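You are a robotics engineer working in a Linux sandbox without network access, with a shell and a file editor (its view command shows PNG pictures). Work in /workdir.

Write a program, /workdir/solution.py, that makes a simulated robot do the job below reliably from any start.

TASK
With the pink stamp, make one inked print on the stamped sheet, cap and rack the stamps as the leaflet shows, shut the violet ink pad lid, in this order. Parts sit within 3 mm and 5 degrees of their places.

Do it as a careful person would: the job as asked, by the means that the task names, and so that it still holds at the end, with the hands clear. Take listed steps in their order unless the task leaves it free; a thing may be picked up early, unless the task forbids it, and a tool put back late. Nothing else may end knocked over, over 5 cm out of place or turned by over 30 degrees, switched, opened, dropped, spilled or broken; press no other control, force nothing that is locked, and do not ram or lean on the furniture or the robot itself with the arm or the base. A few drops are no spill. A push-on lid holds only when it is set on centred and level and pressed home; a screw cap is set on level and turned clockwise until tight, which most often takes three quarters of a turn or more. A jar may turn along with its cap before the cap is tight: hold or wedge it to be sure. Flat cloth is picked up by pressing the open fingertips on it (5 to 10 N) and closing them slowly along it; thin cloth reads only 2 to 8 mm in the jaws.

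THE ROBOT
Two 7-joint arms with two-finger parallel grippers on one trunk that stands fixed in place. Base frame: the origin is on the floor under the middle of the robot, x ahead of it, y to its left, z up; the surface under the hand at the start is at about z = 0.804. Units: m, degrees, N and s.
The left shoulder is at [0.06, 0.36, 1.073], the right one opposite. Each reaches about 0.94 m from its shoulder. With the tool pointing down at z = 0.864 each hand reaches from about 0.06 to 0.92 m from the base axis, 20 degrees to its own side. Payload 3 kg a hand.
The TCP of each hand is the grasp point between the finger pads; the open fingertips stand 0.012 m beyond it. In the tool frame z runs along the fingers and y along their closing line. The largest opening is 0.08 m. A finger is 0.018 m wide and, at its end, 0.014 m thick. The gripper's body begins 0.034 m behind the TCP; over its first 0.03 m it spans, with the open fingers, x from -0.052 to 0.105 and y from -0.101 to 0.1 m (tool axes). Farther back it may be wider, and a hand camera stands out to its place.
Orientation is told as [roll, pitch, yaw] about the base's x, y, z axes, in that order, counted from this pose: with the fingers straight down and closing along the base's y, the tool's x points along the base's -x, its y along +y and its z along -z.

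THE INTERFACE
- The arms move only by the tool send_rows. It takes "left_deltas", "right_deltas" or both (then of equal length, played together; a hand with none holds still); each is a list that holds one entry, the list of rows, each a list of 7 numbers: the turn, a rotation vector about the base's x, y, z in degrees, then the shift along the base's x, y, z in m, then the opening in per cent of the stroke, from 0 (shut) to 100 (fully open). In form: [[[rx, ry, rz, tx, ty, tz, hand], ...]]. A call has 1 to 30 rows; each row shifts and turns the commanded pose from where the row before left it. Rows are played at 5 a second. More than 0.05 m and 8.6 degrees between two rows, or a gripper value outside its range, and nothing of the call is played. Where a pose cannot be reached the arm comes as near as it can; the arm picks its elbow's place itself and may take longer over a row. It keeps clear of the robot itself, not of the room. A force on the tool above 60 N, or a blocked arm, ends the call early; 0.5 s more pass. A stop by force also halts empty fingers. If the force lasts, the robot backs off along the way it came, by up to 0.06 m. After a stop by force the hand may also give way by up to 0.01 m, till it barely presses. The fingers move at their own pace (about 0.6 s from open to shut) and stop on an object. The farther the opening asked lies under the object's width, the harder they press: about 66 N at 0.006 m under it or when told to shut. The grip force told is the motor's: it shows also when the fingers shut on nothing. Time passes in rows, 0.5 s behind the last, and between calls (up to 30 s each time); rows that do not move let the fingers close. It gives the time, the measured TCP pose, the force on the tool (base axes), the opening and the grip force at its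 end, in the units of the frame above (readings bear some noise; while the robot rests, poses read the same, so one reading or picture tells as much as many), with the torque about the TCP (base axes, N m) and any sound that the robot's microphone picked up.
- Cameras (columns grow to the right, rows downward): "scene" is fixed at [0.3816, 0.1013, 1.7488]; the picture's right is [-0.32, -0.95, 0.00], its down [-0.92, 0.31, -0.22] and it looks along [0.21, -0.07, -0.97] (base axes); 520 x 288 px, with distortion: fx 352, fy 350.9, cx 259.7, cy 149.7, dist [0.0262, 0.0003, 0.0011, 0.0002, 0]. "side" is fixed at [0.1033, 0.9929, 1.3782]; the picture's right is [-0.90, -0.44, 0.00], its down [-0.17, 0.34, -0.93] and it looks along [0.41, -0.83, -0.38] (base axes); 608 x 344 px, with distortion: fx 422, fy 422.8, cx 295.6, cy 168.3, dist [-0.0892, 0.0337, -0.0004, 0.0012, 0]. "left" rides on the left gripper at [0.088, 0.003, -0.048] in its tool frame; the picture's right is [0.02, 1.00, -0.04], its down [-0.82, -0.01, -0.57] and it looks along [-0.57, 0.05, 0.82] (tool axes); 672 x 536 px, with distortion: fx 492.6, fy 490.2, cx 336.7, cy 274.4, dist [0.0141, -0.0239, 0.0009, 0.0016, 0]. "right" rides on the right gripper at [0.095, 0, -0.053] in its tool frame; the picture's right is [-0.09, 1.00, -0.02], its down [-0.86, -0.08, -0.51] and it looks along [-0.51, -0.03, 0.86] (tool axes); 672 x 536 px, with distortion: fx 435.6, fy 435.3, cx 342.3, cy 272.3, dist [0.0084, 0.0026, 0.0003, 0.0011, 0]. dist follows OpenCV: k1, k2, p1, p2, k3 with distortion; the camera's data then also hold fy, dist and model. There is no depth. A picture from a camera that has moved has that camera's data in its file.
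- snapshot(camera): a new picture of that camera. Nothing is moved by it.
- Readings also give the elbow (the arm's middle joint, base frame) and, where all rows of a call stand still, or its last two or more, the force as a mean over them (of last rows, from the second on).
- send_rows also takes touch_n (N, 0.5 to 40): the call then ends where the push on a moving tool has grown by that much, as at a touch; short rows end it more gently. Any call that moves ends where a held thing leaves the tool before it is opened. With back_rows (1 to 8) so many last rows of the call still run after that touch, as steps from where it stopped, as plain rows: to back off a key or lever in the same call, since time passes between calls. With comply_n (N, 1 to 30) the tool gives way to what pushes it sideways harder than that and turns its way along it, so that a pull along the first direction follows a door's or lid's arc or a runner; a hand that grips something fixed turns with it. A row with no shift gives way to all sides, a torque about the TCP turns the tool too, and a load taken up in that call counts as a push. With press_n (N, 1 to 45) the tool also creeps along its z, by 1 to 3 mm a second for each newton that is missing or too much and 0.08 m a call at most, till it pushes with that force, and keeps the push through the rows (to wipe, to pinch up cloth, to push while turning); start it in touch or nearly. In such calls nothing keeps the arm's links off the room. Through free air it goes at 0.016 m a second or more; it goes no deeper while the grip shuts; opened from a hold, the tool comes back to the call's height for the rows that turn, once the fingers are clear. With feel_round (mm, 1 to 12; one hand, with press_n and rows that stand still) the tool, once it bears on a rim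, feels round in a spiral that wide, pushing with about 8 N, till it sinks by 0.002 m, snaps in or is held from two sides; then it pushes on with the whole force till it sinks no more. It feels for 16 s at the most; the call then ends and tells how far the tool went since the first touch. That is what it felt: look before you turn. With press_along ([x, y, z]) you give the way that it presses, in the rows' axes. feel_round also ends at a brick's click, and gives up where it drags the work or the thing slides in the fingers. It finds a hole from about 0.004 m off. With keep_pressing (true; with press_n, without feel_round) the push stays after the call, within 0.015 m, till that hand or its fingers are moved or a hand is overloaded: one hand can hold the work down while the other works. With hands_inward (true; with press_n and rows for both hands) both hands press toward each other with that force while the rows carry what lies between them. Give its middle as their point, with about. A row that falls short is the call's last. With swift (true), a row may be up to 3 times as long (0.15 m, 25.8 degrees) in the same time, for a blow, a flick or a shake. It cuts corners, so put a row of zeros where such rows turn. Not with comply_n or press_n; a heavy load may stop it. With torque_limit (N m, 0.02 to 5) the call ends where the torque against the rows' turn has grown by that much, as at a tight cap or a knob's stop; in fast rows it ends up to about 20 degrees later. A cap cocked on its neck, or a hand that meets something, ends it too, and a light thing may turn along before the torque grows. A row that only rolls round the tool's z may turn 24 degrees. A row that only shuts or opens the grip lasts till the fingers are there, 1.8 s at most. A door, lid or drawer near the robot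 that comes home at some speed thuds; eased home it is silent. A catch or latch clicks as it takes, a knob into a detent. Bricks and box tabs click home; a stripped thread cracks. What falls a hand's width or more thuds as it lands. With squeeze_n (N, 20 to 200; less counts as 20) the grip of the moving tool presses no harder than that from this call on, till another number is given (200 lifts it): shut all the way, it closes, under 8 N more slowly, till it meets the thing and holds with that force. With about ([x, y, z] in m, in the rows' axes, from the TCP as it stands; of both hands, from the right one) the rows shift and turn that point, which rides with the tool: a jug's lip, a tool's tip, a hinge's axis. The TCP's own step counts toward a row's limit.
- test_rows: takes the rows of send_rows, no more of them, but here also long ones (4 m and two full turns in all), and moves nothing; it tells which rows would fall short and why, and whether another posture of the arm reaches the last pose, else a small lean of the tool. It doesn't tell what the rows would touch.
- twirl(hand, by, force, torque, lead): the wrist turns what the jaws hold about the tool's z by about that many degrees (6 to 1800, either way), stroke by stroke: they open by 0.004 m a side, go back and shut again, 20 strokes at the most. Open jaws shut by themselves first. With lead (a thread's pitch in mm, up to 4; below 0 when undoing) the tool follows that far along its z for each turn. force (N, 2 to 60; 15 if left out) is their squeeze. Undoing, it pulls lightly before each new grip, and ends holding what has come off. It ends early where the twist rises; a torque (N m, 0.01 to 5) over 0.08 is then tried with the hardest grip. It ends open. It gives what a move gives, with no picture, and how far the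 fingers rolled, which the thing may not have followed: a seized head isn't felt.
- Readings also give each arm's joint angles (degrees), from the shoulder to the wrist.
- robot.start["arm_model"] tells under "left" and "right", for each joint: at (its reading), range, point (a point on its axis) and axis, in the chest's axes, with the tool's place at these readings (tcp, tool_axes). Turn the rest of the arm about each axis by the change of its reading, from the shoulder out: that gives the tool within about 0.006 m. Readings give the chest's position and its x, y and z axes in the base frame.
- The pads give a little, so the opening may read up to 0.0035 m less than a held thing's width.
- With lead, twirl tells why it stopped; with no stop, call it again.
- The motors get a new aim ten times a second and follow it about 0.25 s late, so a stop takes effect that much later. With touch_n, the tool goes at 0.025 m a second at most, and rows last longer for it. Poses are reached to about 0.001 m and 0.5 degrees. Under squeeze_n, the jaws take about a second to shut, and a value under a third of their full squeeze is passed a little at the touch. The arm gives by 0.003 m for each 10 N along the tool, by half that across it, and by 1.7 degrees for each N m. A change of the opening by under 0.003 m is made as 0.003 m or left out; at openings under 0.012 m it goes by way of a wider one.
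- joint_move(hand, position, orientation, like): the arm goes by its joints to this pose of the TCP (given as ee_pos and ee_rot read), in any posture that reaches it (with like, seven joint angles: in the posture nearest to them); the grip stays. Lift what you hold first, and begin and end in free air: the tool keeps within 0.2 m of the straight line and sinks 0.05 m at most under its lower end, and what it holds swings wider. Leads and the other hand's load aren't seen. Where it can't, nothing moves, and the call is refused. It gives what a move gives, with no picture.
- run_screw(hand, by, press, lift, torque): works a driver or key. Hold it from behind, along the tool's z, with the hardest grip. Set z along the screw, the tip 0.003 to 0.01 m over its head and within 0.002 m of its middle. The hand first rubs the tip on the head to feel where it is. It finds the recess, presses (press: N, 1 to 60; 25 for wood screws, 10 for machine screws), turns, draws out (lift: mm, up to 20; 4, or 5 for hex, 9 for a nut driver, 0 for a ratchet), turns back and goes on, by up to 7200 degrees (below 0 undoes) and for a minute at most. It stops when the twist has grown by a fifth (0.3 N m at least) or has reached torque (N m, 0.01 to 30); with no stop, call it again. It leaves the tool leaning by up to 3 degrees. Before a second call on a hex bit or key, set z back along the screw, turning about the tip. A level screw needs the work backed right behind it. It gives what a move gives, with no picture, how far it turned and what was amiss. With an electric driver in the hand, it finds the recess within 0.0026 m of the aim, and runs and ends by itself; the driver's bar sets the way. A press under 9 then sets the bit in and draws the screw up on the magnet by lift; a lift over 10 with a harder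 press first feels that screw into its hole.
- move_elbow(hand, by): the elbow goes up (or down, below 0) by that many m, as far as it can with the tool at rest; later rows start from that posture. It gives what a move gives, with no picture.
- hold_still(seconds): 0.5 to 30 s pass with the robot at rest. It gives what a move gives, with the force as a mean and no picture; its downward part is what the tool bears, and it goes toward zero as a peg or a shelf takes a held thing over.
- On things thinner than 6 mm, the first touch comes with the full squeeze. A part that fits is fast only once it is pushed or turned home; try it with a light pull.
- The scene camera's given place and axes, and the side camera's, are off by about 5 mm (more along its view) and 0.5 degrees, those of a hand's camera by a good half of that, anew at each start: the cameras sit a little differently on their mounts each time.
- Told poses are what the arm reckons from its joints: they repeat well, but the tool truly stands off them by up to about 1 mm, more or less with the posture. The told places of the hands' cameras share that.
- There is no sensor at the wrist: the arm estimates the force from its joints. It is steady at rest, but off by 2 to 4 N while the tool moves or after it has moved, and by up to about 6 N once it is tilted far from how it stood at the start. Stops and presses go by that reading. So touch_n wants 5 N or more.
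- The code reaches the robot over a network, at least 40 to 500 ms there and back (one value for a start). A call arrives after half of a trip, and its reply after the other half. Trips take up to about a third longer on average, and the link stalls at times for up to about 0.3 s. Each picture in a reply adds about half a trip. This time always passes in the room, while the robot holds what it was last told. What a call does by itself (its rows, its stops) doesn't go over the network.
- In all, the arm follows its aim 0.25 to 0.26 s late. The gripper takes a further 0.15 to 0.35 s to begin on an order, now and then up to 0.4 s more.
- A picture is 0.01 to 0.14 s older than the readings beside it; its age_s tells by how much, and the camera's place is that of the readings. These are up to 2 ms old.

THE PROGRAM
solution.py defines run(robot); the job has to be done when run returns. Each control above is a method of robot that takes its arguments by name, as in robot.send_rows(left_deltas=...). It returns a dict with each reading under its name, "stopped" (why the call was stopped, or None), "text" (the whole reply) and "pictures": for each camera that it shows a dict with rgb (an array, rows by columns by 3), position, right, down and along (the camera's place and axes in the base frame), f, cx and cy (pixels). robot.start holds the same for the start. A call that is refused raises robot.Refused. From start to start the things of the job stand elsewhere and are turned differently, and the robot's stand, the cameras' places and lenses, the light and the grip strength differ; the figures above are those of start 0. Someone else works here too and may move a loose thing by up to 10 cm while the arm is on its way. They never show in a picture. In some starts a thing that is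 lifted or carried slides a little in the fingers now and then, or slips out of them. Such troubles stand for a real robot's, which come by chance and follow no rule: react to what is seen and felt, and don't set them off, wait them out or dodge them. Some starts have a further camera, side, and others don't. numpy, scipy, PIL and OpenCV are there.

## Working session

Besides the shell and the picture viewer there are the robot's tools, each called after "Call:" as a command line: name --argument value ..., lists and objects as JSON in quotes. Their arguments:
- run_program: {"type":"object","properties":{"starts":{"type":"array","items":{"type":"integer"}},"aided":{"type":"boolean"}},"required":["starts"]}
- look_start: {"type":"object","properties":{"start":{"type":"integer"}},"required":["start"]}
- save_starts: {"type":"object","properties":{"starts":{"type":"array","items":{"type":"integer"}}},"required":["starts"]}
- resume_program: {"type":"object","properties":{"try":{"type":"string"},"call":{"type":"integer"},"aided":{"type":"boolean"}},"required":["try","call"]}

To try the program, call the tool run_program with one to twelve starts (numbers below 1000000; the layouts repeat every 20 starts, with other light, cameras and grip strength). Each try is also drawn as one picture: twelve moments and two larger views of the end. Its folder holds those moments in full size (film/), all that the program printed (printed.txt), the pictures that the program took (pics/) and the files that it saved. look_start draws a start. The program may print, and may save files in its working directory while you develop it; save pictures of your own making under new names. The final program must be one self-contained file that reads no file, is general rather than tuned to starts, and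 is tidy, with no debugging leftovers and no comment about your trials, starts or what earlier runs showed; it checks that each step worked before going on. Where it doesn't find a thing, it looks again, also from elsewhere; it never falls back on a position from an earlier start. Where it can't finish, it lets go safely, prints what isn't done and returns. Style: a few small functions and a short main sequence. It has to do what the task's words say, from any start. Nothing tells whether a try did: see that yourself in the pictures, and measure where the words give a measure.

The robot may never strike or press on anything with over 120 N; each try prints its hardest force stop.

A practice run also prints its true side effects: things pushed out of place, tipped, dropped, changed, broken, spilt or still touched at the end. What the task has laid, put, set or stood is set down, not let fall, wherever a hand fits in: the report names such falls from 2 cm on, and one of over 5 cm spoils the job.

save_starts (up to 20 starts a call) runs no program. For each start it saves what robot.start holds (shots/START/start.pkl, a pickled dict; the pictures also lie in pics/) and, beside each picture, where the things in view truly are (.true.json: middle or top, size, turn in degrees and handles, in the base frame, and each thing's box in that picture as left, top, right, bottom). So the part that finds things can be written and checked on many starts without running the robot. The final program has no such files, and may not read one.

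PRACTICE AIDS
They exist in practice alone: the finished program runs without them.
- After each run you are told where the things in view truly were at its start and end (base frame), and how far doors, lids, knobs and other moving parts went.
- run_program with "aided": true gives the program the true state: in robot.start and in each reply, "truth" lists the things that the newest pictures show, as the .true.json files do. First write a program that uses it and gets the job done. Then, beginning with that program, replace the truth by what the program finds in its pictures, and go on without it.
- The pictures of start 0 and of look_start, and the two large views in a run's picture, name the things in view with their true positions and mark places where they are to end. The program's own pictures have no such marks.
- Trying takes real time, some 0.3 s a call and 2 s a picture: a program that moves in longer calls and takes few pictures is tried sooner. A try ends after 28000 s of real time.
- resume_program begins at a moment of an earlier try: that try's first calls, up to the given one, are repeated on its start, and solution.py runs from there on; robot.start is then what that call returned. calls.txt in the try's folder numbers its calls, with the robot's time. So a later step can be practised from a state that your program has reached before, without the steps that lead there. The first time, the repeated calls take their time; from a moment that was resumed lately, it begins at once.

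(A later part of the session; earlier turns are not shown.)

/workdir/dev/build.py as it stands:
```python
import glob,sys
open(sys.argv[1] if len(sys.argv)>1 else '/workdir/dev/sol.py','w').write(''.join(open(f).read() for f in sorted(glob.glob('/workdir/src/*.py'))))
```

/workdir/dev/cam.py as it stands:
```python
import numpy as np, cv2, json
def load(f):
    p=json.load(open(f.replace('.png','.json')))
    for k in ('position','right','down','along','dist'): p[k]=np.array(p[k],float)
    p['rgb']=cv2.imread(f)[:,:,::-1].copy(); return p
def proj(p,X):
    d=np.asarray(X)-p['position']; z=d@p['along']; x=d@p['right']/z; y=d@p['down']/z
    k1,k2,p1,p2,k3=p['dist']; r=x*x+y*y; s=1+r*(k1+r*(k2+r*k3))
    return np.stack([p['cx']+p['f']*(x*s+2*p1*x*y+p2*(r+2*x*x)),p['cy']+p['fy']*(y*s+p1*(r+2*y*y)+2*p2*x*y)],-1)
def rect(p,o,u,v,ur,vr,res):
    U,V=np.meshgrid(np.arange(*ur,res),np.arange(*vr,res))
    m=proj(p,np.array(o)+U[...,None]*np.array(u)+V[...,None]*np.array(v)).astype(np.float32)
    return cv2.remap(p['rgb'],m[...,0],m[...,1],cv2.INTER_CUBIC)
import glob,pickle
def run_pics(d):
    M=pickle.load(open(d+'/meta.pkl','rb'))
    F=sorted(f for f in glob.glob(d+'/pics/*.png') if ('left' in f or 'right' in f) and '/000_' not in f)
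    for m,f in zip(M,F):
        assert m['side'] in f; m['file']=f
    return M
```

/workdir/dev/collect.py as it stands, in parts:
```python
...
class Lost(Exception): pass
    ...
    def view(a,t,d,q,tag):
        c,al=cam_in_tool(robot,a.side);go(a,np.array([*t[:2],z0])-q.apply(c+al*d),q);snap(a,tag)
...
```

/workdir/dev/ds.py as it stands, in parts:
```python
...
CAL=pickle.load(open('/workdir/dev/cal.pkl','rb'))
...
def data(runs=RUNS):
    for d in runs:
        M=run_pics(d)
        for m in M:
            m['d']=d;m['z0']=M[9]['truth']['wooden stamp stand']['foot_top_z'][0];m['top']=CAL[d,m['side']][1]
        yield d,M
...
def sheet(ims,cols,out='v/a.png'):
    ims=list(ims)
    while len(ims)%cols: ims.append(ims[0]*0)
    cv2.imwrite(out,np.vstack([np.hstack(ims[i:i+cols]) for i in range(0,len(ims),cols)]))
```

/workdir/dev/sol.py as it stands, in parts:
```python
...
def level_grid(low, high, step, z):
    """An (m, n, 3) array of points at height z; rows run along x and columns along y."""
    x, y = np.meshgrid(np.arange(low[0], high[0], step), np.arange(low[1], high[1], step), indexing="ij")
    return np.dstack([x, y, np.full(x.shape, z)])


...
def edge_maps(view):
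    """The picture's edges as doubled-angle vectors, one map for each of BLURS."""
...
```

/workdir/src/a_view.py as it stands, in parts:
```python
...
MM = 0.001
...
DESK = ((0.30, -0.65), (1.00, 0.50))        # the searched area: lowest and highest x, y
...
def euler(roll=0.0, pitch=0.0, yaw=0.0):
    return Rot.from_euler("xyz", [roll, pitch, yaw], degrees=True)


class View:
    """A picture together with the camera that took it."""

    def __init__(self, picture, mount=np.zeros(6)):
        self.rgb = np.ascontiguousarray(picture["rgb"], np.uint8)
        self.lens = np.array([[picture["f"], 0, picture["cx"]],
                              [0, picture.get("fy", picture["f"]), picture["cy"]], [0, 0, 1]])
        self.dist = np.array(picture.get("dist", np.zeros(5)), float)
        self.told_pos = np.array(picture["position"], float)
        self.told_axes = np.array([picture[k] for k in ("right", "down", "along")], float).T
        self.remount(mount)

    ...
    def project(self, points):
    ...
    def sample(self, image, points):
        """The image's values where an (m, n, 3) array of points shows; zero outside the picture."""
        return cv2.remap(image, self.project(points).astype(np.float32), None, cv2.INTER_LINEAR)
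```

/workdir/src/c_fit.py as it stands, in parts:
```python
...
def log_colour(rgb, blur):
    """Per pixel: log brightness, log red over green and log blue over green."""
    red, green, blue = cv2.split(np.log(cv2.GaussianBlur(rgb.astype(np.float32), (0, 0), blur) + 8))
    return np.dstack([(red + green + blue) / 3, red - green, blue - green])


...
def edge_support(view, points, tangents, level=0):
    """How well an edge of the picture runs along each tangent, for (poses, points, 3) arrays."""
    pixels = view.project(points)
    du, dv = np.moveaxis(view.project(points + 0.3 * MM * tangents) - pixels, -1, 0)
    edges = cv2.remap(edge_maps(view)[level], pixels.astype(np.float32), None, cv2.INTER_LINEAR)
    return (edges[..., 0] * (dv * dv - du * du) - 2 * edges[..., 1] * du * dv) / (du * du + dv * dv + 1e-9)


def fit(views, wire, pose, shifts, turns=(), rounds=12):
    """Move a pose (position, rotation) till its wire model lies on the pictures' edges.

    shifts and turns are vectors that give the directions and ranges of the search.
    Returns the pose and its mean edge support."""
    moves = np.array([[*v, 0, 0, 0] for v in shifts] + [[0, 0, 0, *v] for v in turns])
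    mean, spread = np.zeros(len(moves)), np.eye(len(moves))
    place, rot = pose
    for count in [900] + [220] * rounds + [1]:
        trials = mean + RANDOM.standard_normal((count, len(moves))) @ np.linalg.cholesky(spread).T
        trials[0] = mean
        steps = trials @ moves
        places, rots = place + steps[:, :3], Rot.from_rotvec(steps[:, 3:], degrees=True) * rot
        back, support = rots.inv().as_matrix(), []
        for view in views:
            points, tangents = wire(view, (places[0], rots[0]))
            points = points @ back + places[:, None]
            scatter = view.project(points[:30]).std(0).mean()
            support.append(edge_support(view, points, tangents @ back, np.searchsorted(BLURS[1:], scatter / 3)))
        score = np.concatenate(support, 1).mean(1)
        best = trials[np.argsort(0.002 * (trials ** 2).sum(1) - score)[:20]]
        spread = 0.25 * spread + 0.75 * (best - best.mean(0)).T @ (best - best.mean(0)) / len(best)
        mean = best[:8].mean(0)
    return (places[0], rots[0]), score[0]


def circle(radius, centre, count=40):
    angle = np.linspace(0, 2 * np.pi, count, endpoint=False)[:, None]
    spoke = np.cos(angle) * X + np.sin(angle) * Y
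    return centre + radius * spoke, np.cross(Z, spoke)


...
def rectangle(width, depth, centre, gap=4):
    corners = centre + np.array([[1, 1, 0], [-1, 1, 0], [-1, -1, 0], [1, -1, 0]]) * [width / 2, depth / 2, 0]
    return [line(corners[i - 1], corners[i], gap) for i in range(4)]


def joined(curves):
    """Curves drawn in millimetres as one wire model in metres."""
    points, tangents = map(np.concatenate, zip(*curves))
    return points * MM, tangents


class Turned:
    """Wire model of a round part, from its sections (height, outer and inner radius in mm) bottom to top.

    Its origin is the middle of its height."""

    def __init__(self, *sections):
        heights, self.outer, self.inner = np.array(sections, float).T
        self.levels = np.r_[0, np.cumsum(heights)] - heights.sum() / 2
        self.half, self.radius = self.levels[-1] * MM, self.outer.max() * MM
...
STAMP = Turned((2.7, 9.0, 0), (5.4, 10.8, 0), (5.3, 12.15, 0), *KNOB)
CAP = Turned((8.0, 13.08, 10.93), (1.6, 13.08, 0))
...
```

View /workdir/v/a.png

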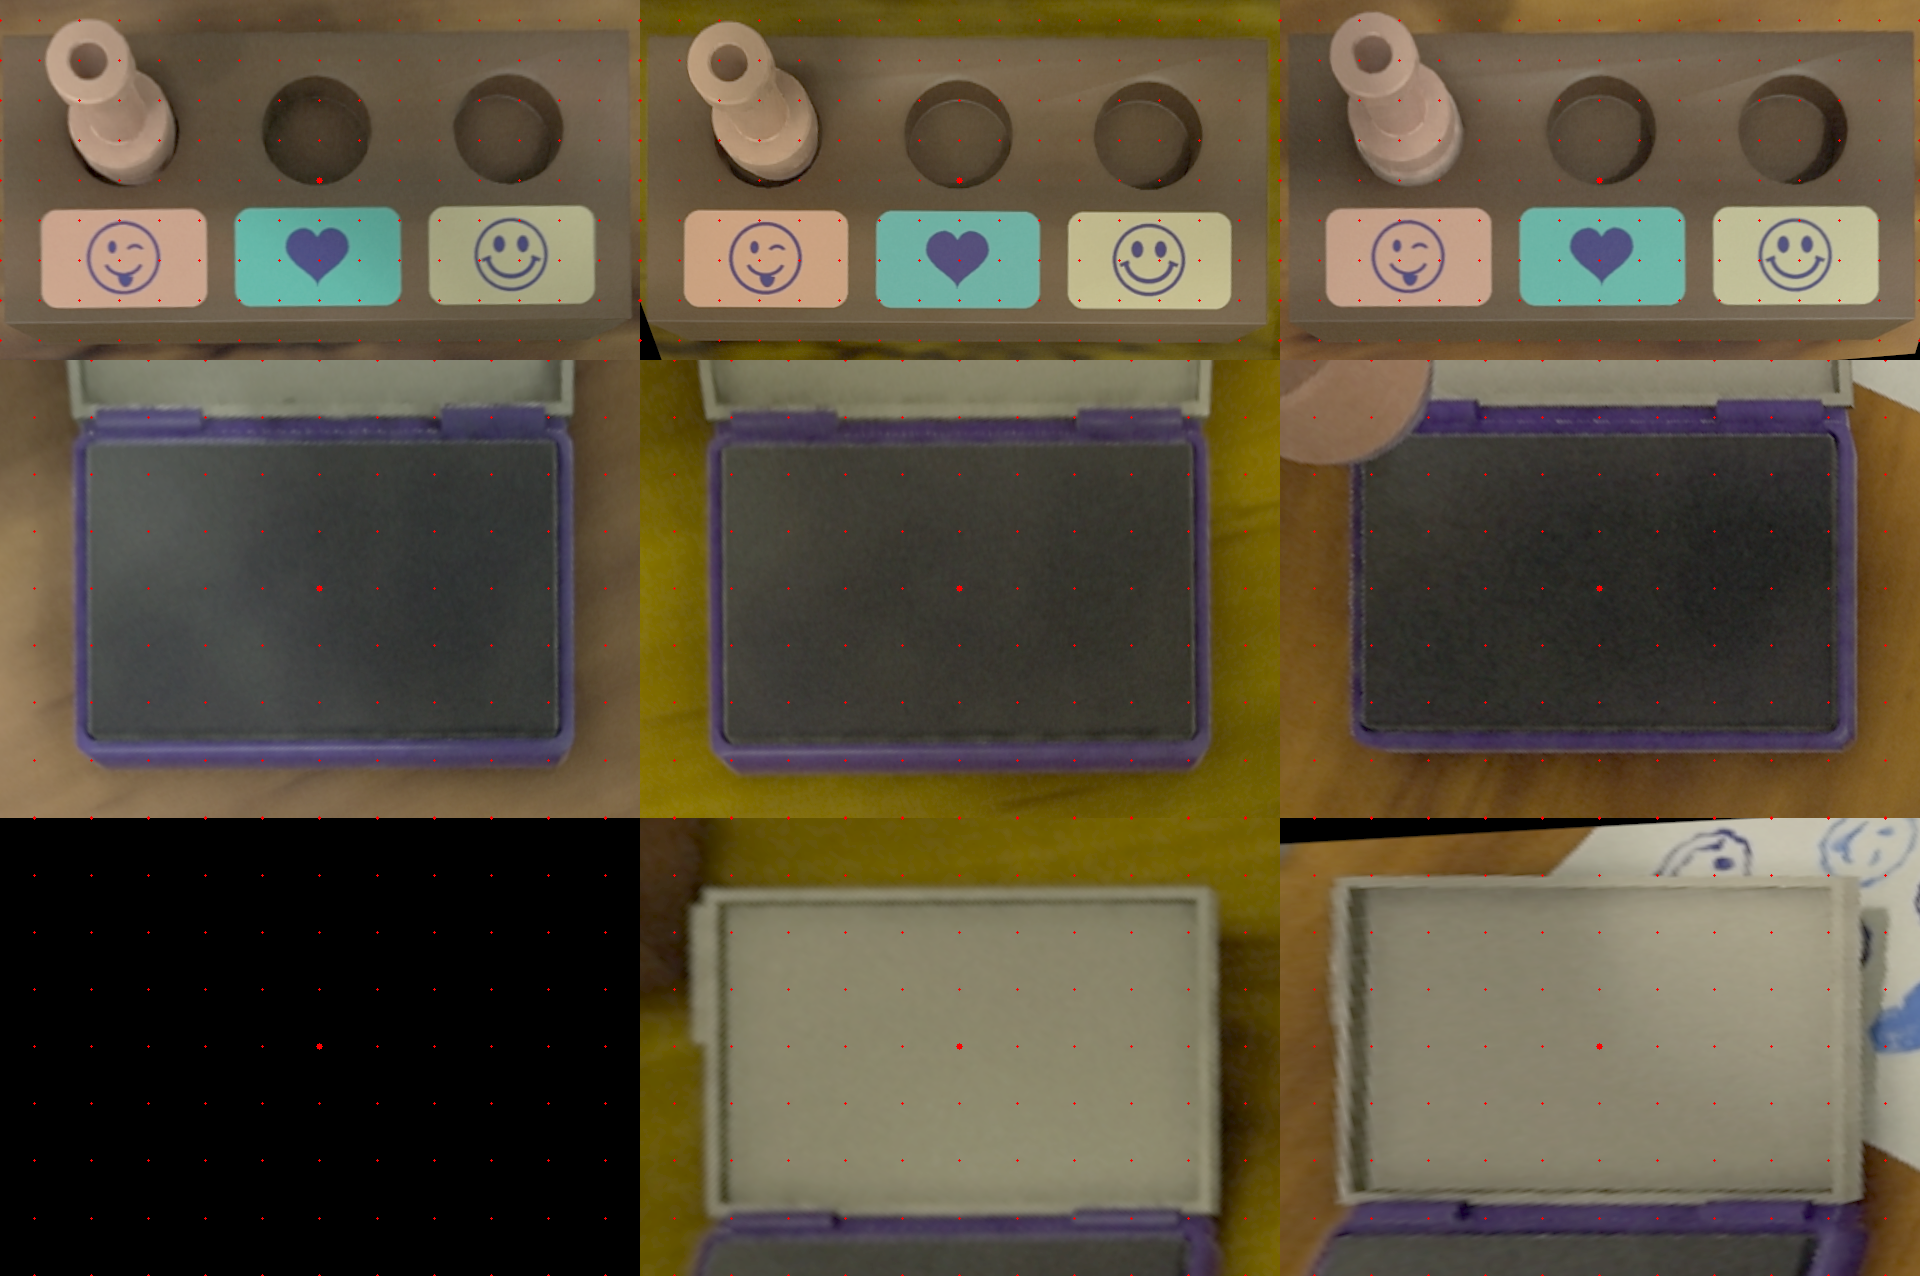

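```bash
cd /workdir && python - <<'E'
s=open('src/c_fit.py').read()
s=s.replace('''class Turned:''','''class Flat:
    """Wire model whose edges all show from above."""

    def __init__(self, *curves):
        self.wire = joined(curves)

    def __call__(self, view, pose):
        return self.wire


class Turned:''')
s+='''HOLES = np.array([[-48, 12, 0], [0, 12, 0], [48, 12, 0]])
LABELS = HOLES - 32 * Y
STAND = Flat(*rectangle(156, 72, 0 * Z, 8), *(circle(13.6, hole) for hole in HOLES),
             *(side for label in LABELS for side in rectangle(41, 24.3, label)))
PAD = Flat(*rectangle(82.5, 52.5, -30 * Y), *rectangle(86.5, 56.5, -30 * Y))
LID = Flat(*rectangle(89.5, 57.5, 29.3 * Y), *rectangle(85.5, 53.5, 29.3 * Y))
STAND_HEIGHT, HINGE_HEIGHT = 24 * MM, 9 * MM
'''
s=s.replace("score = np.concatenate(support, 1).mean(1)","score = np.concatenate(support, 1).mean(1)")
open('src/c_fit.py','w').write(s)
s=open('src/a_view.py').read()
s=s.replace('''    def __init__(self, picture, mount=np.zeros(6)):
''','''    def __init__(self, picture, mount=np.zeros(6), white=np.zeros(3)):
        self.white = white
''')
open('src/a_view.py','w').write(s)
E
cat > src/d_find.py <<'E'


# ---------------------------------------------------------------- finding the things

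HUES = {"pink": (-22, 30), "cream": (-72, 19), "teal": (180, 30), "violet": (80, 45)}   # middle, half width


def white_of(views):
    """The log colour of white paper in these pictures."""
    colours = np.concatenate([log_colour(view.rgb, 1.2)[::4, ::4].reshape(-1, 3) for view in views])
    blue = colours @ [1, -1 / 3, 2 / 3]
    return np.median(colours[blue > np.percentile(blue, 92)], 0)


def tint_at(view, points):
    """Log colour relative to white at an (m, n, 3) array of points, and which of them are in view."""
    if not hasattr(view, "tint"):
        view.tint = np.dstack([log_colour(view.rgb, 1.0) - view.white, np.ones(view.rgb.shape[:2])])
    tint = view.sample(view.tint.astype(np.float32), points)
    return tint[..., :3], tint[..., 3] > 0.99


def has_hue(tint, colour):
    middle, width = HUES[colour]
    chroma = (tint[..., 1] + 1j * tint[..., 2]) * np.exp(-1j * np.radians(middle))
    return (abs(np.angle(chroma, deg=True)) < width) & (abs(chroma) > 0.09) & (tint[..., 2] > -0.7)


def smooth(image, pixels):
    return cv2.GaussianBlur(image.astype(np.float32), (0, 0), pixels)


def peaks(score, grid, count, floor):
    tops = (score == cv2.dilate(score, np.ones((11, 11)))) & (score > floor)
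    return grid[tops][np.argsort(-score[tops])[:count]]


def placed(pose, offsets):
    """Points given in millimetres in a pose's own axes."""
    return pose[0] + MM * np.asarray(offsets) @ pose[1].as_matrix().T


def best_fit(views, wire, poses, shifts, turns=()):
    """The best of the fits from several first guesses."""
    if len(poses) > 1:
        poses = [max((fit(views, wire, pose, shifts, turns, 5) for pose in poses), key=lambda f: f[1])[0]]
        shifts, turns = 0.4 * np.array(shifts), 0.4 * np.array(turns)
    return fit(views, wire, poses[0], shifts, turns)


def colour_at(view, points):
    """The name of the stamp colour that most of these points have, or None."""
    tint = tint_at(view, points[None])[0]
    return next((colour for colour in COLOURS if has_hue(tint, colour).mean() > 0.5), None)


def in_front(leaflet, points):
    """How far the points are from the leaflet's face, on the robot's side."""
    return points @ leaflet[0] - leaflet[1]


def part_seeds(view, desk, colour, near, within):
    """Places in the picture where a small patch of this colour stands out from its surroundings."""
    grid = level_grid(*DESK, 2 * MM, desk.top + 0.012)
    tint, seen = tint_at(view, grid)
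    contrast = np.linalg.norm(smooth(tint, 3) - smooth(tint, 10), axis=2)
    score = smooth(has_hue(tint, colour) & (tint[..., 0] > -1.45), 3.5) ** 2 * contrast
    local = (grid - desk.stand[0]) @ desk.stand[1].as_matrix()
    free = (in_front(desk.leaflet, grid) > 0) & ((abs(local[..., 0]) > 0.084) | (abs(local[..., 1]) > 0.042))
    free &= seen & (np.linalg.norm((grid - near)[..., :2], axis=2) < within)
    return peaks(score * free, grid, 5, 0.03)


def rest_poses(shape, seed, top, fallen):
    """First guesses of how a part rests on the table: on its lower end, or fallen over."""
    if not fallen:
        return [(np.r_[seed[:2], top + shape.half], euler())]
    lean = 0 if shape is CAP else 10
    centre = np.r_[seed[:2], top + shape.radius - 0.13 * MM * lean]
    return [(centre, euler(0, 90 + lean, yaw)) for yaw in range(0, 360, 30)]


def find_part(view, desk, shape, colour, near=np.zeros(3), within=2.0):
    """The pose of a loose part of this shape and colour, or None."""
    seeds = part_seeds(view, desk, colour, near, within)
    for fallen, seed in [(False, seed) for seed in seeds] + [(True, seed) for seed in seeds[:3]]:
        pose, support = best_fit([view], shape, rest_poses(shape, seed, desk.top, fallen),
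                                 [4 * MM * X, 4 * MM * Y, 0.7 * MM * Z], [12 * Z] * fallen)
        if DEBUG: print("   seed", colour, fallen, seed.round(3), pose[0].round(3), round(support, 2))
        if support > 0.55 and colour_at(view, placed(pose, circle(5, 0 * Z)[0])) == colour:
            mouth, along = joined([circle(CAP.inner[0], CAP.levels[-1] * Z)])
            if shape is CAP and not fallen and edge_support(view, pose[0] + mouth[None], along).mean() > 0.45:
                return pose[0] + 0.8 * MM * Z, euler(180)
            return pose
    return None


def hue_map(views, colour, grid):
    """For each grid point, the share of the pictures in which it has this colour."""
    tints = [tint_at(view, grid) for view in views]
    return sum(has_hue(tint, colour) & seen for tint, seen in tints) / (0.5 + sum(seen for _, seen in tints))


def nearest_views(views, point, count=3):
    """The pictures that have this point closest to their middle."""
    return sorted(views, key=lambda view: np.linalg.norm(view.project(point) - view.lens[:2, 2] * [1, 0.8]))[:count]


def find_stand(views, desk):
    """The pose of the stand's top and the colours of its labels, or None."""
    grid = level_grid(*DESK, 2 * MM, desk.top + STAND_HEIGHT)
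    teal = smooth(hue_map(views, "teal", grid), 8) * (in_front(desk.leaflet, grid) > 0)
    for seed in peaks(teal, grid, 3, 0.05):
        close, guesses = nearest_views(views, seed), []
        for yaw, label in itertools.product(range(0, 360, 15), LABELS):
            pose = placed((seed, euler(yaw=yaw)), -label), euler(yaw=yaw)
            if set(label_colours(close[0], pose)) == set(COLOURS):
                guesses.append(pose)
        if guesses:
            pose, support = best_fit(close, STAND, guesses, [4 * MM * X, 4 * MM * Y, MM * Z], [6 * Z])
            if DEBUG: print("   stand", len(guesses), round(support, 2))
            if support > 0.5 and set(label_colours(close[0], pose)) == set(COLOURS):
                return pose, label_colours(close[0], pose)
    return None


def label_colours(view, stand):
    patch = np.array([[x, y, 0] for x in (-15, -12, 12, 15) for y in (-6, 0, 6)])
    return [colour_at(view, placed(stand, label + patch)) for label in LABELS]


def fit_lid(views, pad):
    """How far the lid stands open, in degrees, and the edge support for that."""
    angles = np.arange(0, 181)
    turns = (pad[1] * Rot.from_rotvec(np.outer(180 - angles, X), degrees=True)).inv().as_matrix()
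    points, tangents = LID.wire
    support = np.mean([edge_support(view, pad[0] + points @ turns, tangents @ turns, 1) for view in views], (0, 2))
    return angles[support.argmax()], support.max()


def find_pad(views, desk):
    """The pose of the violet pad (origin on the hinge, y away from the felt) and its lid's angle, or None."""
    grid = level_grid(*DESK, MM, desk.top + HINGE_HEIGHT)
    tints = [tint_at(view, grid) for view in views]
    count = 0.5 + sum(seen for _, seen in tints)
    dark = sum(seen & (tint[..., 0] < -0.9) & (tint[..., 2] - tint[..., 1] > -0.05) for tint, seen in tints) / count
    score = smooth(dark, 18) * smooth(hue_map(views, "violet", grid), 30)
    for seed in peaks(score, grid, 2, 0.002):
        close = nearest_views(views, seed)
        patch = grid[(np.linalg.norm(grid - seed, axis=2) < 0.065) & (dark > 0.5)]
        centre = patch.mean(0)
        length = np.linalg.svd(patch - centre, full_matrices=False)[2][0]
        found = []
        for yaw in np.degrees(np.arctan2(length[1], length[0])) + [0, 180]:
            guess = placed((centre, euler(yaw=yaw)), 30 * Y), euler(yaw=yaw)
            pad, support = fit(close, PAD, guess, [2 * MM * X, 2 * MM * Y, 0.5 * MM * Z], [3 * Z])
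            angle, lid_support = fit_lid(close, pad)
            if DEBUG: print("   pad", round(support, 2), angle, round(lid_support, 2))
            if support > 0.4:
                found.append((lid_support, pad, angle))
        if found:
            return max(found, key=lambda f: f[0])[1:]
    return None


DEBUG = False
COLOURS = ("pink", "teal", "cream")
E
cat >> dev/ds.py <<'E'
class D: pass
_W={}
def V(m):
    k=m['d'],m['side']
    if k not in _W: _W[k]=white_of([View(load(x['file'])) for x in run_pics(m['d']) if x['tag']=='survey' and x['side']==m['side']])
    return View(load(m['file']),CAL[k][0],_W[k])
def desk_of(d,M):
    k=D();k.top=(CAL[d,'left'][1]+CAL[d,'right'][1])/2;k.leaflet=CAL[d,'leaf'];t=M[9]['truth']['wooden stamp stand'];k.stand=(np.array(t['centre'])+Z*.012,euler(yaw=t['yaw']));return k
E
cat > dev/t_find.py <<'E'
from ds import *
sol.DEBUG=1
for d,M in data():
    k=desk_of(d,M);vs=[V(m) for m in M[:10]];T=M[9]['truth'];t0=time.time()
    r=find_stand(vs,k);print(d,r and (np.round((r[0][0]-k.stand[0])*1e3,1),(r[0][1]*k.stand[1].inv()).as_rotvec(degrees=True)[2].round(1),r[1]),round(time.time()-t0,1));t0=time.time()
    r=find_pad(vs,k);l=T['violet ink pad lid'];print(d,r and (np.round((r[0][0]-l['pivot'])*1e3,1),(r[0][1]*euler(yaw=-T['violet ink pad']['yaw'])).as_rotvec(degrees=True)[2].round(1),r[1],l['now']),round(time.time()-t0,1))
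E
python dev/build.py; python dev/t_find.py | sed 's/np.float64//g;s/np.int64//g;s/array//g'
```

```text
   stand 4 0.93
runs/008_start13 (([-0.4,  0.5,  0.4]), (-0.3), ['pink', 'teal', 'cream']) 1.4
   pad 0.55 0 0.52
   pad 0.55 1 0.52
runs/008_start13 (([-46.9,  34.9,   1.6]), (-179.6), (1), 169.6) 1.5
   stand 10 0.88
runs/008_start14 (([ 0. ,  0.8, -0.9]), (0.0), ['pink', 'teal', 'cream']) 2.0
   pad 0.55 0 0.49
   pad 0.55 168 0.5
runs/008_start14 (([-1.1,  0.1,  1.2]), (0.1), (168), 169.6) 1.6
   stand 8 0.91
runs/009_start1 (([-0. ,  0.2, -2. ]), (-0.2), ['pink', 'teal', 'cream']) 1.7
   pad 0.64 0 0.55
   pad 0.64 0 0.56
runs/009_start1 (([-54.4,  28.9,  -0.4]), (179.9), (0), 160.8) 1.7
   stand 6 0.88
runs/009_start10 (([ 0.6, -0.6, -1.4]), (0.1), ['pink', 'teal', 'cream']) 1.5
   pad 0.65 0 0.59
   pad 0.65 0 0.6
runs/009_start10 (([-57.3,   1.8,   0.7]), (179.3), (0), 161.2) 1.7
   stand 4 0.84
runs/009_start12 (([-0.5,  0.1,  0.2]), (-0.1), ['pink', 'teal', 'cream']) 1.3
   pad 0.6 0 0.54
   pad 0.6 0 0.55
runs/009_start12 (([0.6, 1.8, 1.4]), (-0.6), (0), 159.7) 1.8
   stand 4 0.95
runs/009_start18 (([0.6, 0.1, 0.1]), (0.3), ['pink', 'teal', 'cream']) 1.5
   pad 0.64 0 0.59
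   pad 0.63 0 0.59
runs/009_start18 (([ 0.5, -0.7,  2.1]), (-0.9), (0), 173.1) 1.5
   stand 4 0.81
runs/009_start19 (([-0.2,  2.3, -0.2]), (0.4), ['pink', 'teal', 'cream']) 1.3
   pad 0.59 1 0.57
   pad 0.59 0 0.56
runs/009_start19 (([-56.5, -14.4,   0.9]), (179.4), (1), 160.1) 1.6
   stand 4 0.89
runs/009_start2 (([-0.7,  0.1, -1.6]), (0.4), ['pink', 'teal', 'cream']) 1.1
   pad 0.35 0 0.32
   pad 0.58 1 0.57
runs/009_start2 (([-29.8, -49.9,   0.4]), (-177.5), (1), 162.7) 1.4
   stand 4 0.87
runs/009_start3 (([ 1.2,  1. , -1.1]), (0.4), ['pink', 'teal', 'cream']) 1.1
   pad 0.53 0 0.49
   pad 0.53 1 0.5
runs/009_start3 (([-50.7,  28.3,   2.2]), (-179.6), (1), 160.8) 1.4
   stand 6 0.98
runs/009_start4 (([-0.4,  0.5, -1.2]), (-0.2), ['pink', 'teal', 'cream']) 1.4
   pad 0.62 1 0.58
   pad 0.62 0 0.56
runs/009_start4 (([-57.6,  -2.8,   1. ]), (-179.7), (1), 159.6) 1.4
   stand 4 0.87
runs/009_start5 (([ 0.1, -0.4,  0.7]), (0.3), ['pink', 'teal', 'cream']) 1.1
   pad 0.67 0 0.61
   pad 0.67 0 0.59
runs/009_start5 (([-32.6,  45.8,   2.5]), (179.9), (0), 158.9) 1.4
   stand 4 0.92
runs/009_start6 (([-0.5, -0.6, -0.4]), (0.2), ['pink', 'teal', 'cream']) 1.1
   pad 0.63 0 0.58
   pad 0.63 1 0.59
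runs/009_start6 (([-32.2, -49.6,   1.4]), (179.6), (1), 178.0) 1.5
```

```bash
cd /workdir && sed -i 's/angles = np.arange(0, 181)/angles = np.arange(30, 181)/' src/d_find.py && python dev/build.py && cat > dev/t_geo2.py <<'E'
from ds import *
from scipy.optimize import minimize
S=[]
for d,M in data():
    T=M[9]['truth'];l=T['violet ink pad lid'];vs=nearest_views([V(m) for m in M[:10]],np.array(l['pivot']),4)
    for v in vs: edge_maps(v)
    S.append([vs,(np.array([*l['pivot'][:2],desk_of(d,M).top+.0085]),euler(yaw=T['violet ink pad']['yaw'])),l['now'],np.array(l['pivot'])])
x=np.array([82.5,52.5,1,86.5,56.5,0,29.5, 89.5,57.5,29.3,0,85.5,53.5,29.3,0])
def mk(x,a):
    q=euler(180-a);return Flat(*rectangle(x[0],x[1],x[2]*Z-x[6]*Y),*rectangle(x[3],x[4],x[5]*Z-x[6]*Y),*[(q.apply(p),q.apply(t)) for p,t in rectangle(x[7],x[8],x[9]*Y+x[10]*Z)+rectangle(x[11],x[12],x[13]*Y+x[14]*Z)])
for it in range(3):
    sc=[]
    for e in S: e[1],s=fit(e[0],mk(x,e[2]),e[1],[X*.001,Y*.001],[Z]);sc.append(s)
    print(x.round(1),np.round(sc,2),np.mean([e[1][1].inv().apply(e[1][0]-e[3]) for e in S],0).round(4))
    def f(y):
        r=0
        for vs,p,a,_ in S:
            P,T=mk(y,a).wire
            r+=np.mean([edge_support(v,(p[1].apply(P)+p[0])[None],p[1].apply(T)[None]).mean() for v in vs])
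        return -r
    x=minimize(f,x,method='Powell',bounds=[(q-1.2,q+1.2) for q in x],options=dict(maxfev=600,xtol=.02)).x
print(x.round(1))
E
python dev/t_geo2.py
```

```text
[82.5 52.5  1.  86.5 56.5  0.  29.5 89.5 57.5 29.3  0.  85.5 53.5 29.3
  0. ] [0.52 0.58 0.56 0.62 0.55 0.6  0.58 0.58 0.54 0.59 0.63 0.62] [0.     0.0005 0.0003]
[82.3 51.3  0.5 87.2 57.7  1.2 29.9 89.1 57.6 29.4 -0.4 86.7 54.7 28.5
 -0.4] [0.59 0.66 0.68 0.66 0.64 0.69 0.63 0.66 0.63 0.67 0.68 0.68] [-0.      0.0004  0.0003]
[82.2 51.4  0.2 88.  58.9  0.9 29.9 88.8 57.6 29.5 -0.4 87.9 55.9 29.6
 -0.5] [0.64 0.73 0.73 0.68 0.64 0.68 0.69 0.7  0.66 0.71 0.7  0.74] [0.     0.0004 0.0003]
[82.2 51.5 -0.  89.1 60.   0.1 29.9 88.8 57.6 29.5 -0.5 88.7 57.1 29.4
 -0.4]
```

```bash
cd /workdir && python - <<'E'
s=open('src/c_fit.py').read()
s=s.replace('''PAD = Flat(*rectangle(82.5, 52.5, -30 * Y), *rectangle(86.5, 56.5, -30 * Y))
LID = Flat(*rectangle(89.5, 57.5, 29.3 * Y), *rectangle(85.5, 53.5, 29.3 * Y))
STAND_HEIGHT, HINGE_HEIGHT = 24 * MM, 9 * MM''','''PAD = Flat(*rectangle(82.3, 51.6, -30 * Y), *rectangle(86.5, 56.5, -30 * Y - Z), *rectangle(86, 56, -30 * Y - 8 * Z))
LID = Flat(*rectangle(88.9, 57.6, 29.4 * Y - 0.4 * Z))
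STAND_HEIGHT, HINGE_HEIGHT = 24 * MM, 8.5 * MM''')
open('src/c_fit.py','w').write(s)
E
python dev/build.py; python dev/t_find.py | sed 's/np.float64//g;s/np.int64//g;s/array//g' | grep -v -e stand -e pink
cat > dev/t_part.py <<'E'
from ds import *
import io,contextlib
sol.DEBUG=1
good=[];bad=[]
for d,M in data():
    k=desk_of(d,M);T=M[9]['truth'];t0=time.time()
    for i in(5,6):
        v=V(M[i]);k.top=M[i]['top']
        for c in COLOURS:
            for n,w in((c+' stamp',STAMP),(c+' stamp cap',CAP)):
                o=io.StringIO()
                with contextlib.redirect_stdout(o): r=find_part(v,k,w,c)
                L=o.getvalue().strip().split('\n');sc=[float(l.split()[-1]) for l in L if l]
                e=r and (r[0]-T[n]['centre'])*1e3
                if r is None or abs(e).max()>3 or r[1].apply(Z)[2]<.9: print(d,i,n,e,r and r[1].apply(Z),T[n]['centre'],v.project(np.array(T[n]['centre'])).round(),sc)
                else: good.append((sc[-1],len(sc)));bad+=sc[:-1]
    print(d,round(time.time()-t0))
print(np.sort(np.array(good)[:,0])[:10],np.sort(bad)[-10:],np.bincount(np.array(good)[:,1].astype(int)))
E
python dev/t_part.py
```

```text
   pad 0.56 169 0.54
   pad 0.56 30 0.29
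runs/008_start13 (([-0.4,  1.2,  1.3]), (0.4), (169), 169.6) 1.7
   pad 0.54 85 0.25
   pad 0.54 168 0.62
runs/008_start14 (([-1.1,  0.6,  1.1]), (0.0), (168), 169.6) 1.7
   pad 0.62 161 0.53
   pad 0.62 30 0.3
runs/009_start1 (([-0.1,  1.9, -1. ]), (-0.4), (161), 160.8) 1.6
   pad 0.56 162 0.61
   pad 0.57 116 0.33
runs/009_start10 (([ 0.1, -1.1, -0.1]), (-0.1), (162), 161.2) 1.5
   pad 0.58 74 0.21
   pad 0.58 170 0.41
runs/009_start12 (([1.3, 2.2, 1.6]), (-0.3), (170), 159.7) 1.6
   pad 0.59 97 0.2
   pad 0.59 175 0.49
runs/009_start18 (([0.9, 1.7, 1.4]), (-0.6), (175), 173.1) 1.6
   pad 0.56 36 0.36
   pad 0.56 159 0.6
runs/009_start19 (([-1. ,  1.2,  0.4]), (-0.4), (159), 160.1) 1.7
   pad 0.3 165 0.29
   pad 0.48 30 0.29
runs/009_start2 (([-30.7, -50.2,  -0.2]), (-178.0), (30), 162.7) 1.6
   pad 0.51 159 0.6
   pad 0.51 113 0.31
runs/009_start3 (([0.8, 2.9, 1.6]), (0.4), (159), 160.8) 1.6
   pad 0.59 34 0.44
   pad 0.59 158 0.67
runs/009_start4 (([-0.7,  2. ,  0.7]), (0.4), (158), 159.6) 1.6
   pad 0.58 107 0.24
   pad 0.58 161 0.59
runs/009_start5 (([2.4, 0.6, 2.1]), (0.1), (161), 158.9) 1.5
   pad 0.57 178 0.58
   pad 0.57 76 0.25
runs/009_start6 (([ 0.8, -2.4,  0.6]), (-0.4), (178), 178.0) 1.7
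runs/008_start13 5 pink stamp None None [0.624, -0.156, 0.824] [-63. 270.] [0.29, 0.1, 0.08, 0.13, 0.07, 0.36, 0.17, 0.1]
runs/008_start13 5 teal stamp cap [85.19843666 94.86965085 -1.21620318] [0. 0. 1.] [0.561, -0.141, 0.814] [-76. 197.] [0.69]
runs/008_start13 5 cream stamp None None [0.652, -0.108, 0.824] [  2. 293.] [0.29, 0.17, 0.13, 0.08, 0.2, 0.35, 0.22, 0.18]
runs/008_start13 6 pink stamp None None [0.624, -0.156, 0.824] [110. 252.] [0.4, 0.22, 0.14, 0.14, 0.12, 0.24, 0.21, 0.28]
runs/008_start13 6 teal stamp cap [85.00173844 96.66377219 -1.25425378] [0. 0. 1.] [0.561, -0.141, 0.814] [112. 176.] [0.77]
runs/008_start13 8
runs/008_start14 2
runs/009_start1 5 teal stamp cap [ 78.2863249  103.79361768  -1.4209884 ] [0. 0. 1.] [0.562, 0.092, 0.81] [208. 150.] [0.8]
runs/009_start1 2
runs/009_start10 2
runs/009_start12 2
runs/009_start18 6 teal stamp cap [4.59160616e+01 1.22342087e+02 9.22618608e-02] [0. 0. 1.] [0.602, -0.002, 0.799] [290. 214.] [0.81]
runs/009_start18 2
runs/009_start19 2
runs/009_start2 6 teal stamp cap [ 37.76566162 124.71368712  -0.57821937] [0. 0. 1.] [0.64, -0.034, 0.811] [229. 254.] [0.79]
runs/009_start2 2
runs/009_start3 5 pink stamp None None [0.611, -0.125, 0.809] [-111.  198.] [0.25, 0.14, 0.09, 0.12, 0.09, 0.28, 0.19, 0.22]
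runs/009_start3 5 teal stamp cap [ 80.55788248 100.02909915  -1.54600424] [0. 0. 1.] [0.553, -0.1, 0.798] [-94. 116.] [0.69]
runs/009_start3 5 cream stamp None None [0.627, -0.051, 0.809] [ -0. 227.] [0.35, 0.11, 0.13, 0.19, 0.13, 0.25, 0.19, 0.18]
runs/009_start3 6
runs/009_start4 2
runs/009_start5 5 teal stamp cap [ 46.62051972 120.44630909   0.58986482] [0. 0. 1.] [0.619, 0.028, 0.805] [111. 201.] [0.71]
runs/009_start5 6 teal stamp cap [ 45.89558687 122.51125721   0.40285409] [0. 0. 1.] [0.619, 0.028, 0.805] [324. 213.] [0.74]
runs/009_start5 2
runs/009_start6 5 teal stamp cap [ 66.95743071 109.34704386  -0.42079721] [0. 0. 1.] [0.579, -0.025, 0.801] [ 85. 164.] [0.77]
runs/009_start6 6 teal stamp cap [ 6.63076111e+01  1.11957632e+02 -1.58767496e-02] [0. 0. 1.] [0.579, -0.025, 0.801] [263. 171.] [0.92]
runs/009_start6 2
[0.62 0.63 0.65 0.68 0.68 0.69 0.69 0.69 0.7  0.7 ] [0.4  0.41 0.41 0.41 0.41 0.41 0.41 0.42 0.43 0.43] [ 0 72 54  3]
```

```bash
cd /workdir && cat > dev/t_x.py <<'E'
from ds import *
sol.DEBUG=1
ims=[]
for d,M in data(['runs/008_start13']):
    k=desk_of(d,M);v=V(M[6]);find_part(v,k,STAMP,'pink');t=v.tint[...,:3]
    im=v.rgb[:,:,::-1].copy();ims.append(im.copy());im[has_hue(t,'pink')&(t[...,0]>-1.45)]=(0,0,255);ims.append(im)
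for d,M in data(['runs/009_start2','runs/009_start12']):
    k=desk_of(d,M);views=[V(m) for m in M[:10]]
    grid = level_grid((.45,-.4),(.986,.272), MM, k.top + HINGE_HEIGHT)[:536,:672]
    tints = [tint_at(view, grid) for view in views]
    count = 0.5 + sum(seen for _, seen in tints)
    dark = sum(seen & (tint[..., 0] < -0.9) & (tint[..., 2] - tint[..., 1] > -0.05) for tint, seen in tints) / count
    ims+=[views[6].rgb[:,:,::-1],(np.dstack([hue_map(views,'violet',grid),dark,dark])*255).astype(np.uint8)]
sheet(ims,3)
for d,M in data():
    t=M[9]['truth']['violet ink pad'];o=[]
    for m in M[:10]:
        x,s=tint_at(V(m),(np.array(t['centre'])+circle(.012,Z*.004)[0])[None])
        if s.all():o.append(x[0].mean(0).round(2))
    print(d[-7:],np.min(o,0),np.median(o,0),np.max(o,0))
E
python dev/t_x.py
```

```text
   seed pink False [ 0.584 -0.044  0.821] [ 0.584 -0.044  0.825] 0.4
   seed pink False [0.82  0.34  0.821] [0.829 0.338 0.825] 0.22
   seed pink False [0.728 0.32  0.821] [0.731 0.322 0.825] 0.14
   seed pink False [0.618 0.3   0.821] [0.617 0.29  0.825] 0.14
   seed pink False [0.482 0.272 0.821] [0.491 0.27  0.825] 0.12
   seed pink True [ 0.584 -0.044  0.821] [ 0.59  -0.05   0.821] 0.24
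   seed pink True [0.82  0.34  0.821] [0.832 0.341 0.82 ] 0.21
   seed pink True [0.728 0.32  0.821] [0.725 0.32  0.82 ] 0.17
start13 [-1.81 -0.02 -0.1 ] [-1.55   0.005  0.055] [-1.05  0.06  0.13]
start14 [-1.8  -0.02  0.06] [-1.6   0.    0.12] [-1.14  0.    0.23]
_start1 [-1.9  -0.02  0.04] [-1.4649999  0.         0.11     ] [-1.29  0.02  0.18]
start10 [-1.65 -0.03  0.03] [-1.11 -0.01  0.09] [-0.7   0.    0.15]
start12 [-1.98 -0.05  0.01] [-1.57 -0.04  0.08] [-0.85 -0.02  0.15]
start18 [-1.76 -0.04  0.04] [-1.395 -0.025  0.07 ] [-0.87 -0.01  0.14]
start19 [-1.85 -0.02  0.03] [-1.46  0.    0.14] [-0.97  0.03  0.24]
_start2 [-1.74 -0.02  0.02] [-1.09  0.    0.05] [-0.64 -0.    0.11]
_start3 [-1.93 -0.   -0.09] [-1.685  0.015  0.035] [-1.14  0.02  0.12]
_start4 [-1.83 -0.02  0.07] [-1.53   0.015  0.12 ] [-1.14  0.04  0.21]
_start5 [-1.64 -0.02  0.03] [-1.38  0.01  0.06] [-0.75  0.01  0.13]
_start6 [-1.87 -0.01  0.03] [-1.35  0.01  0.09] [-0.92  0.02  0.15]
```

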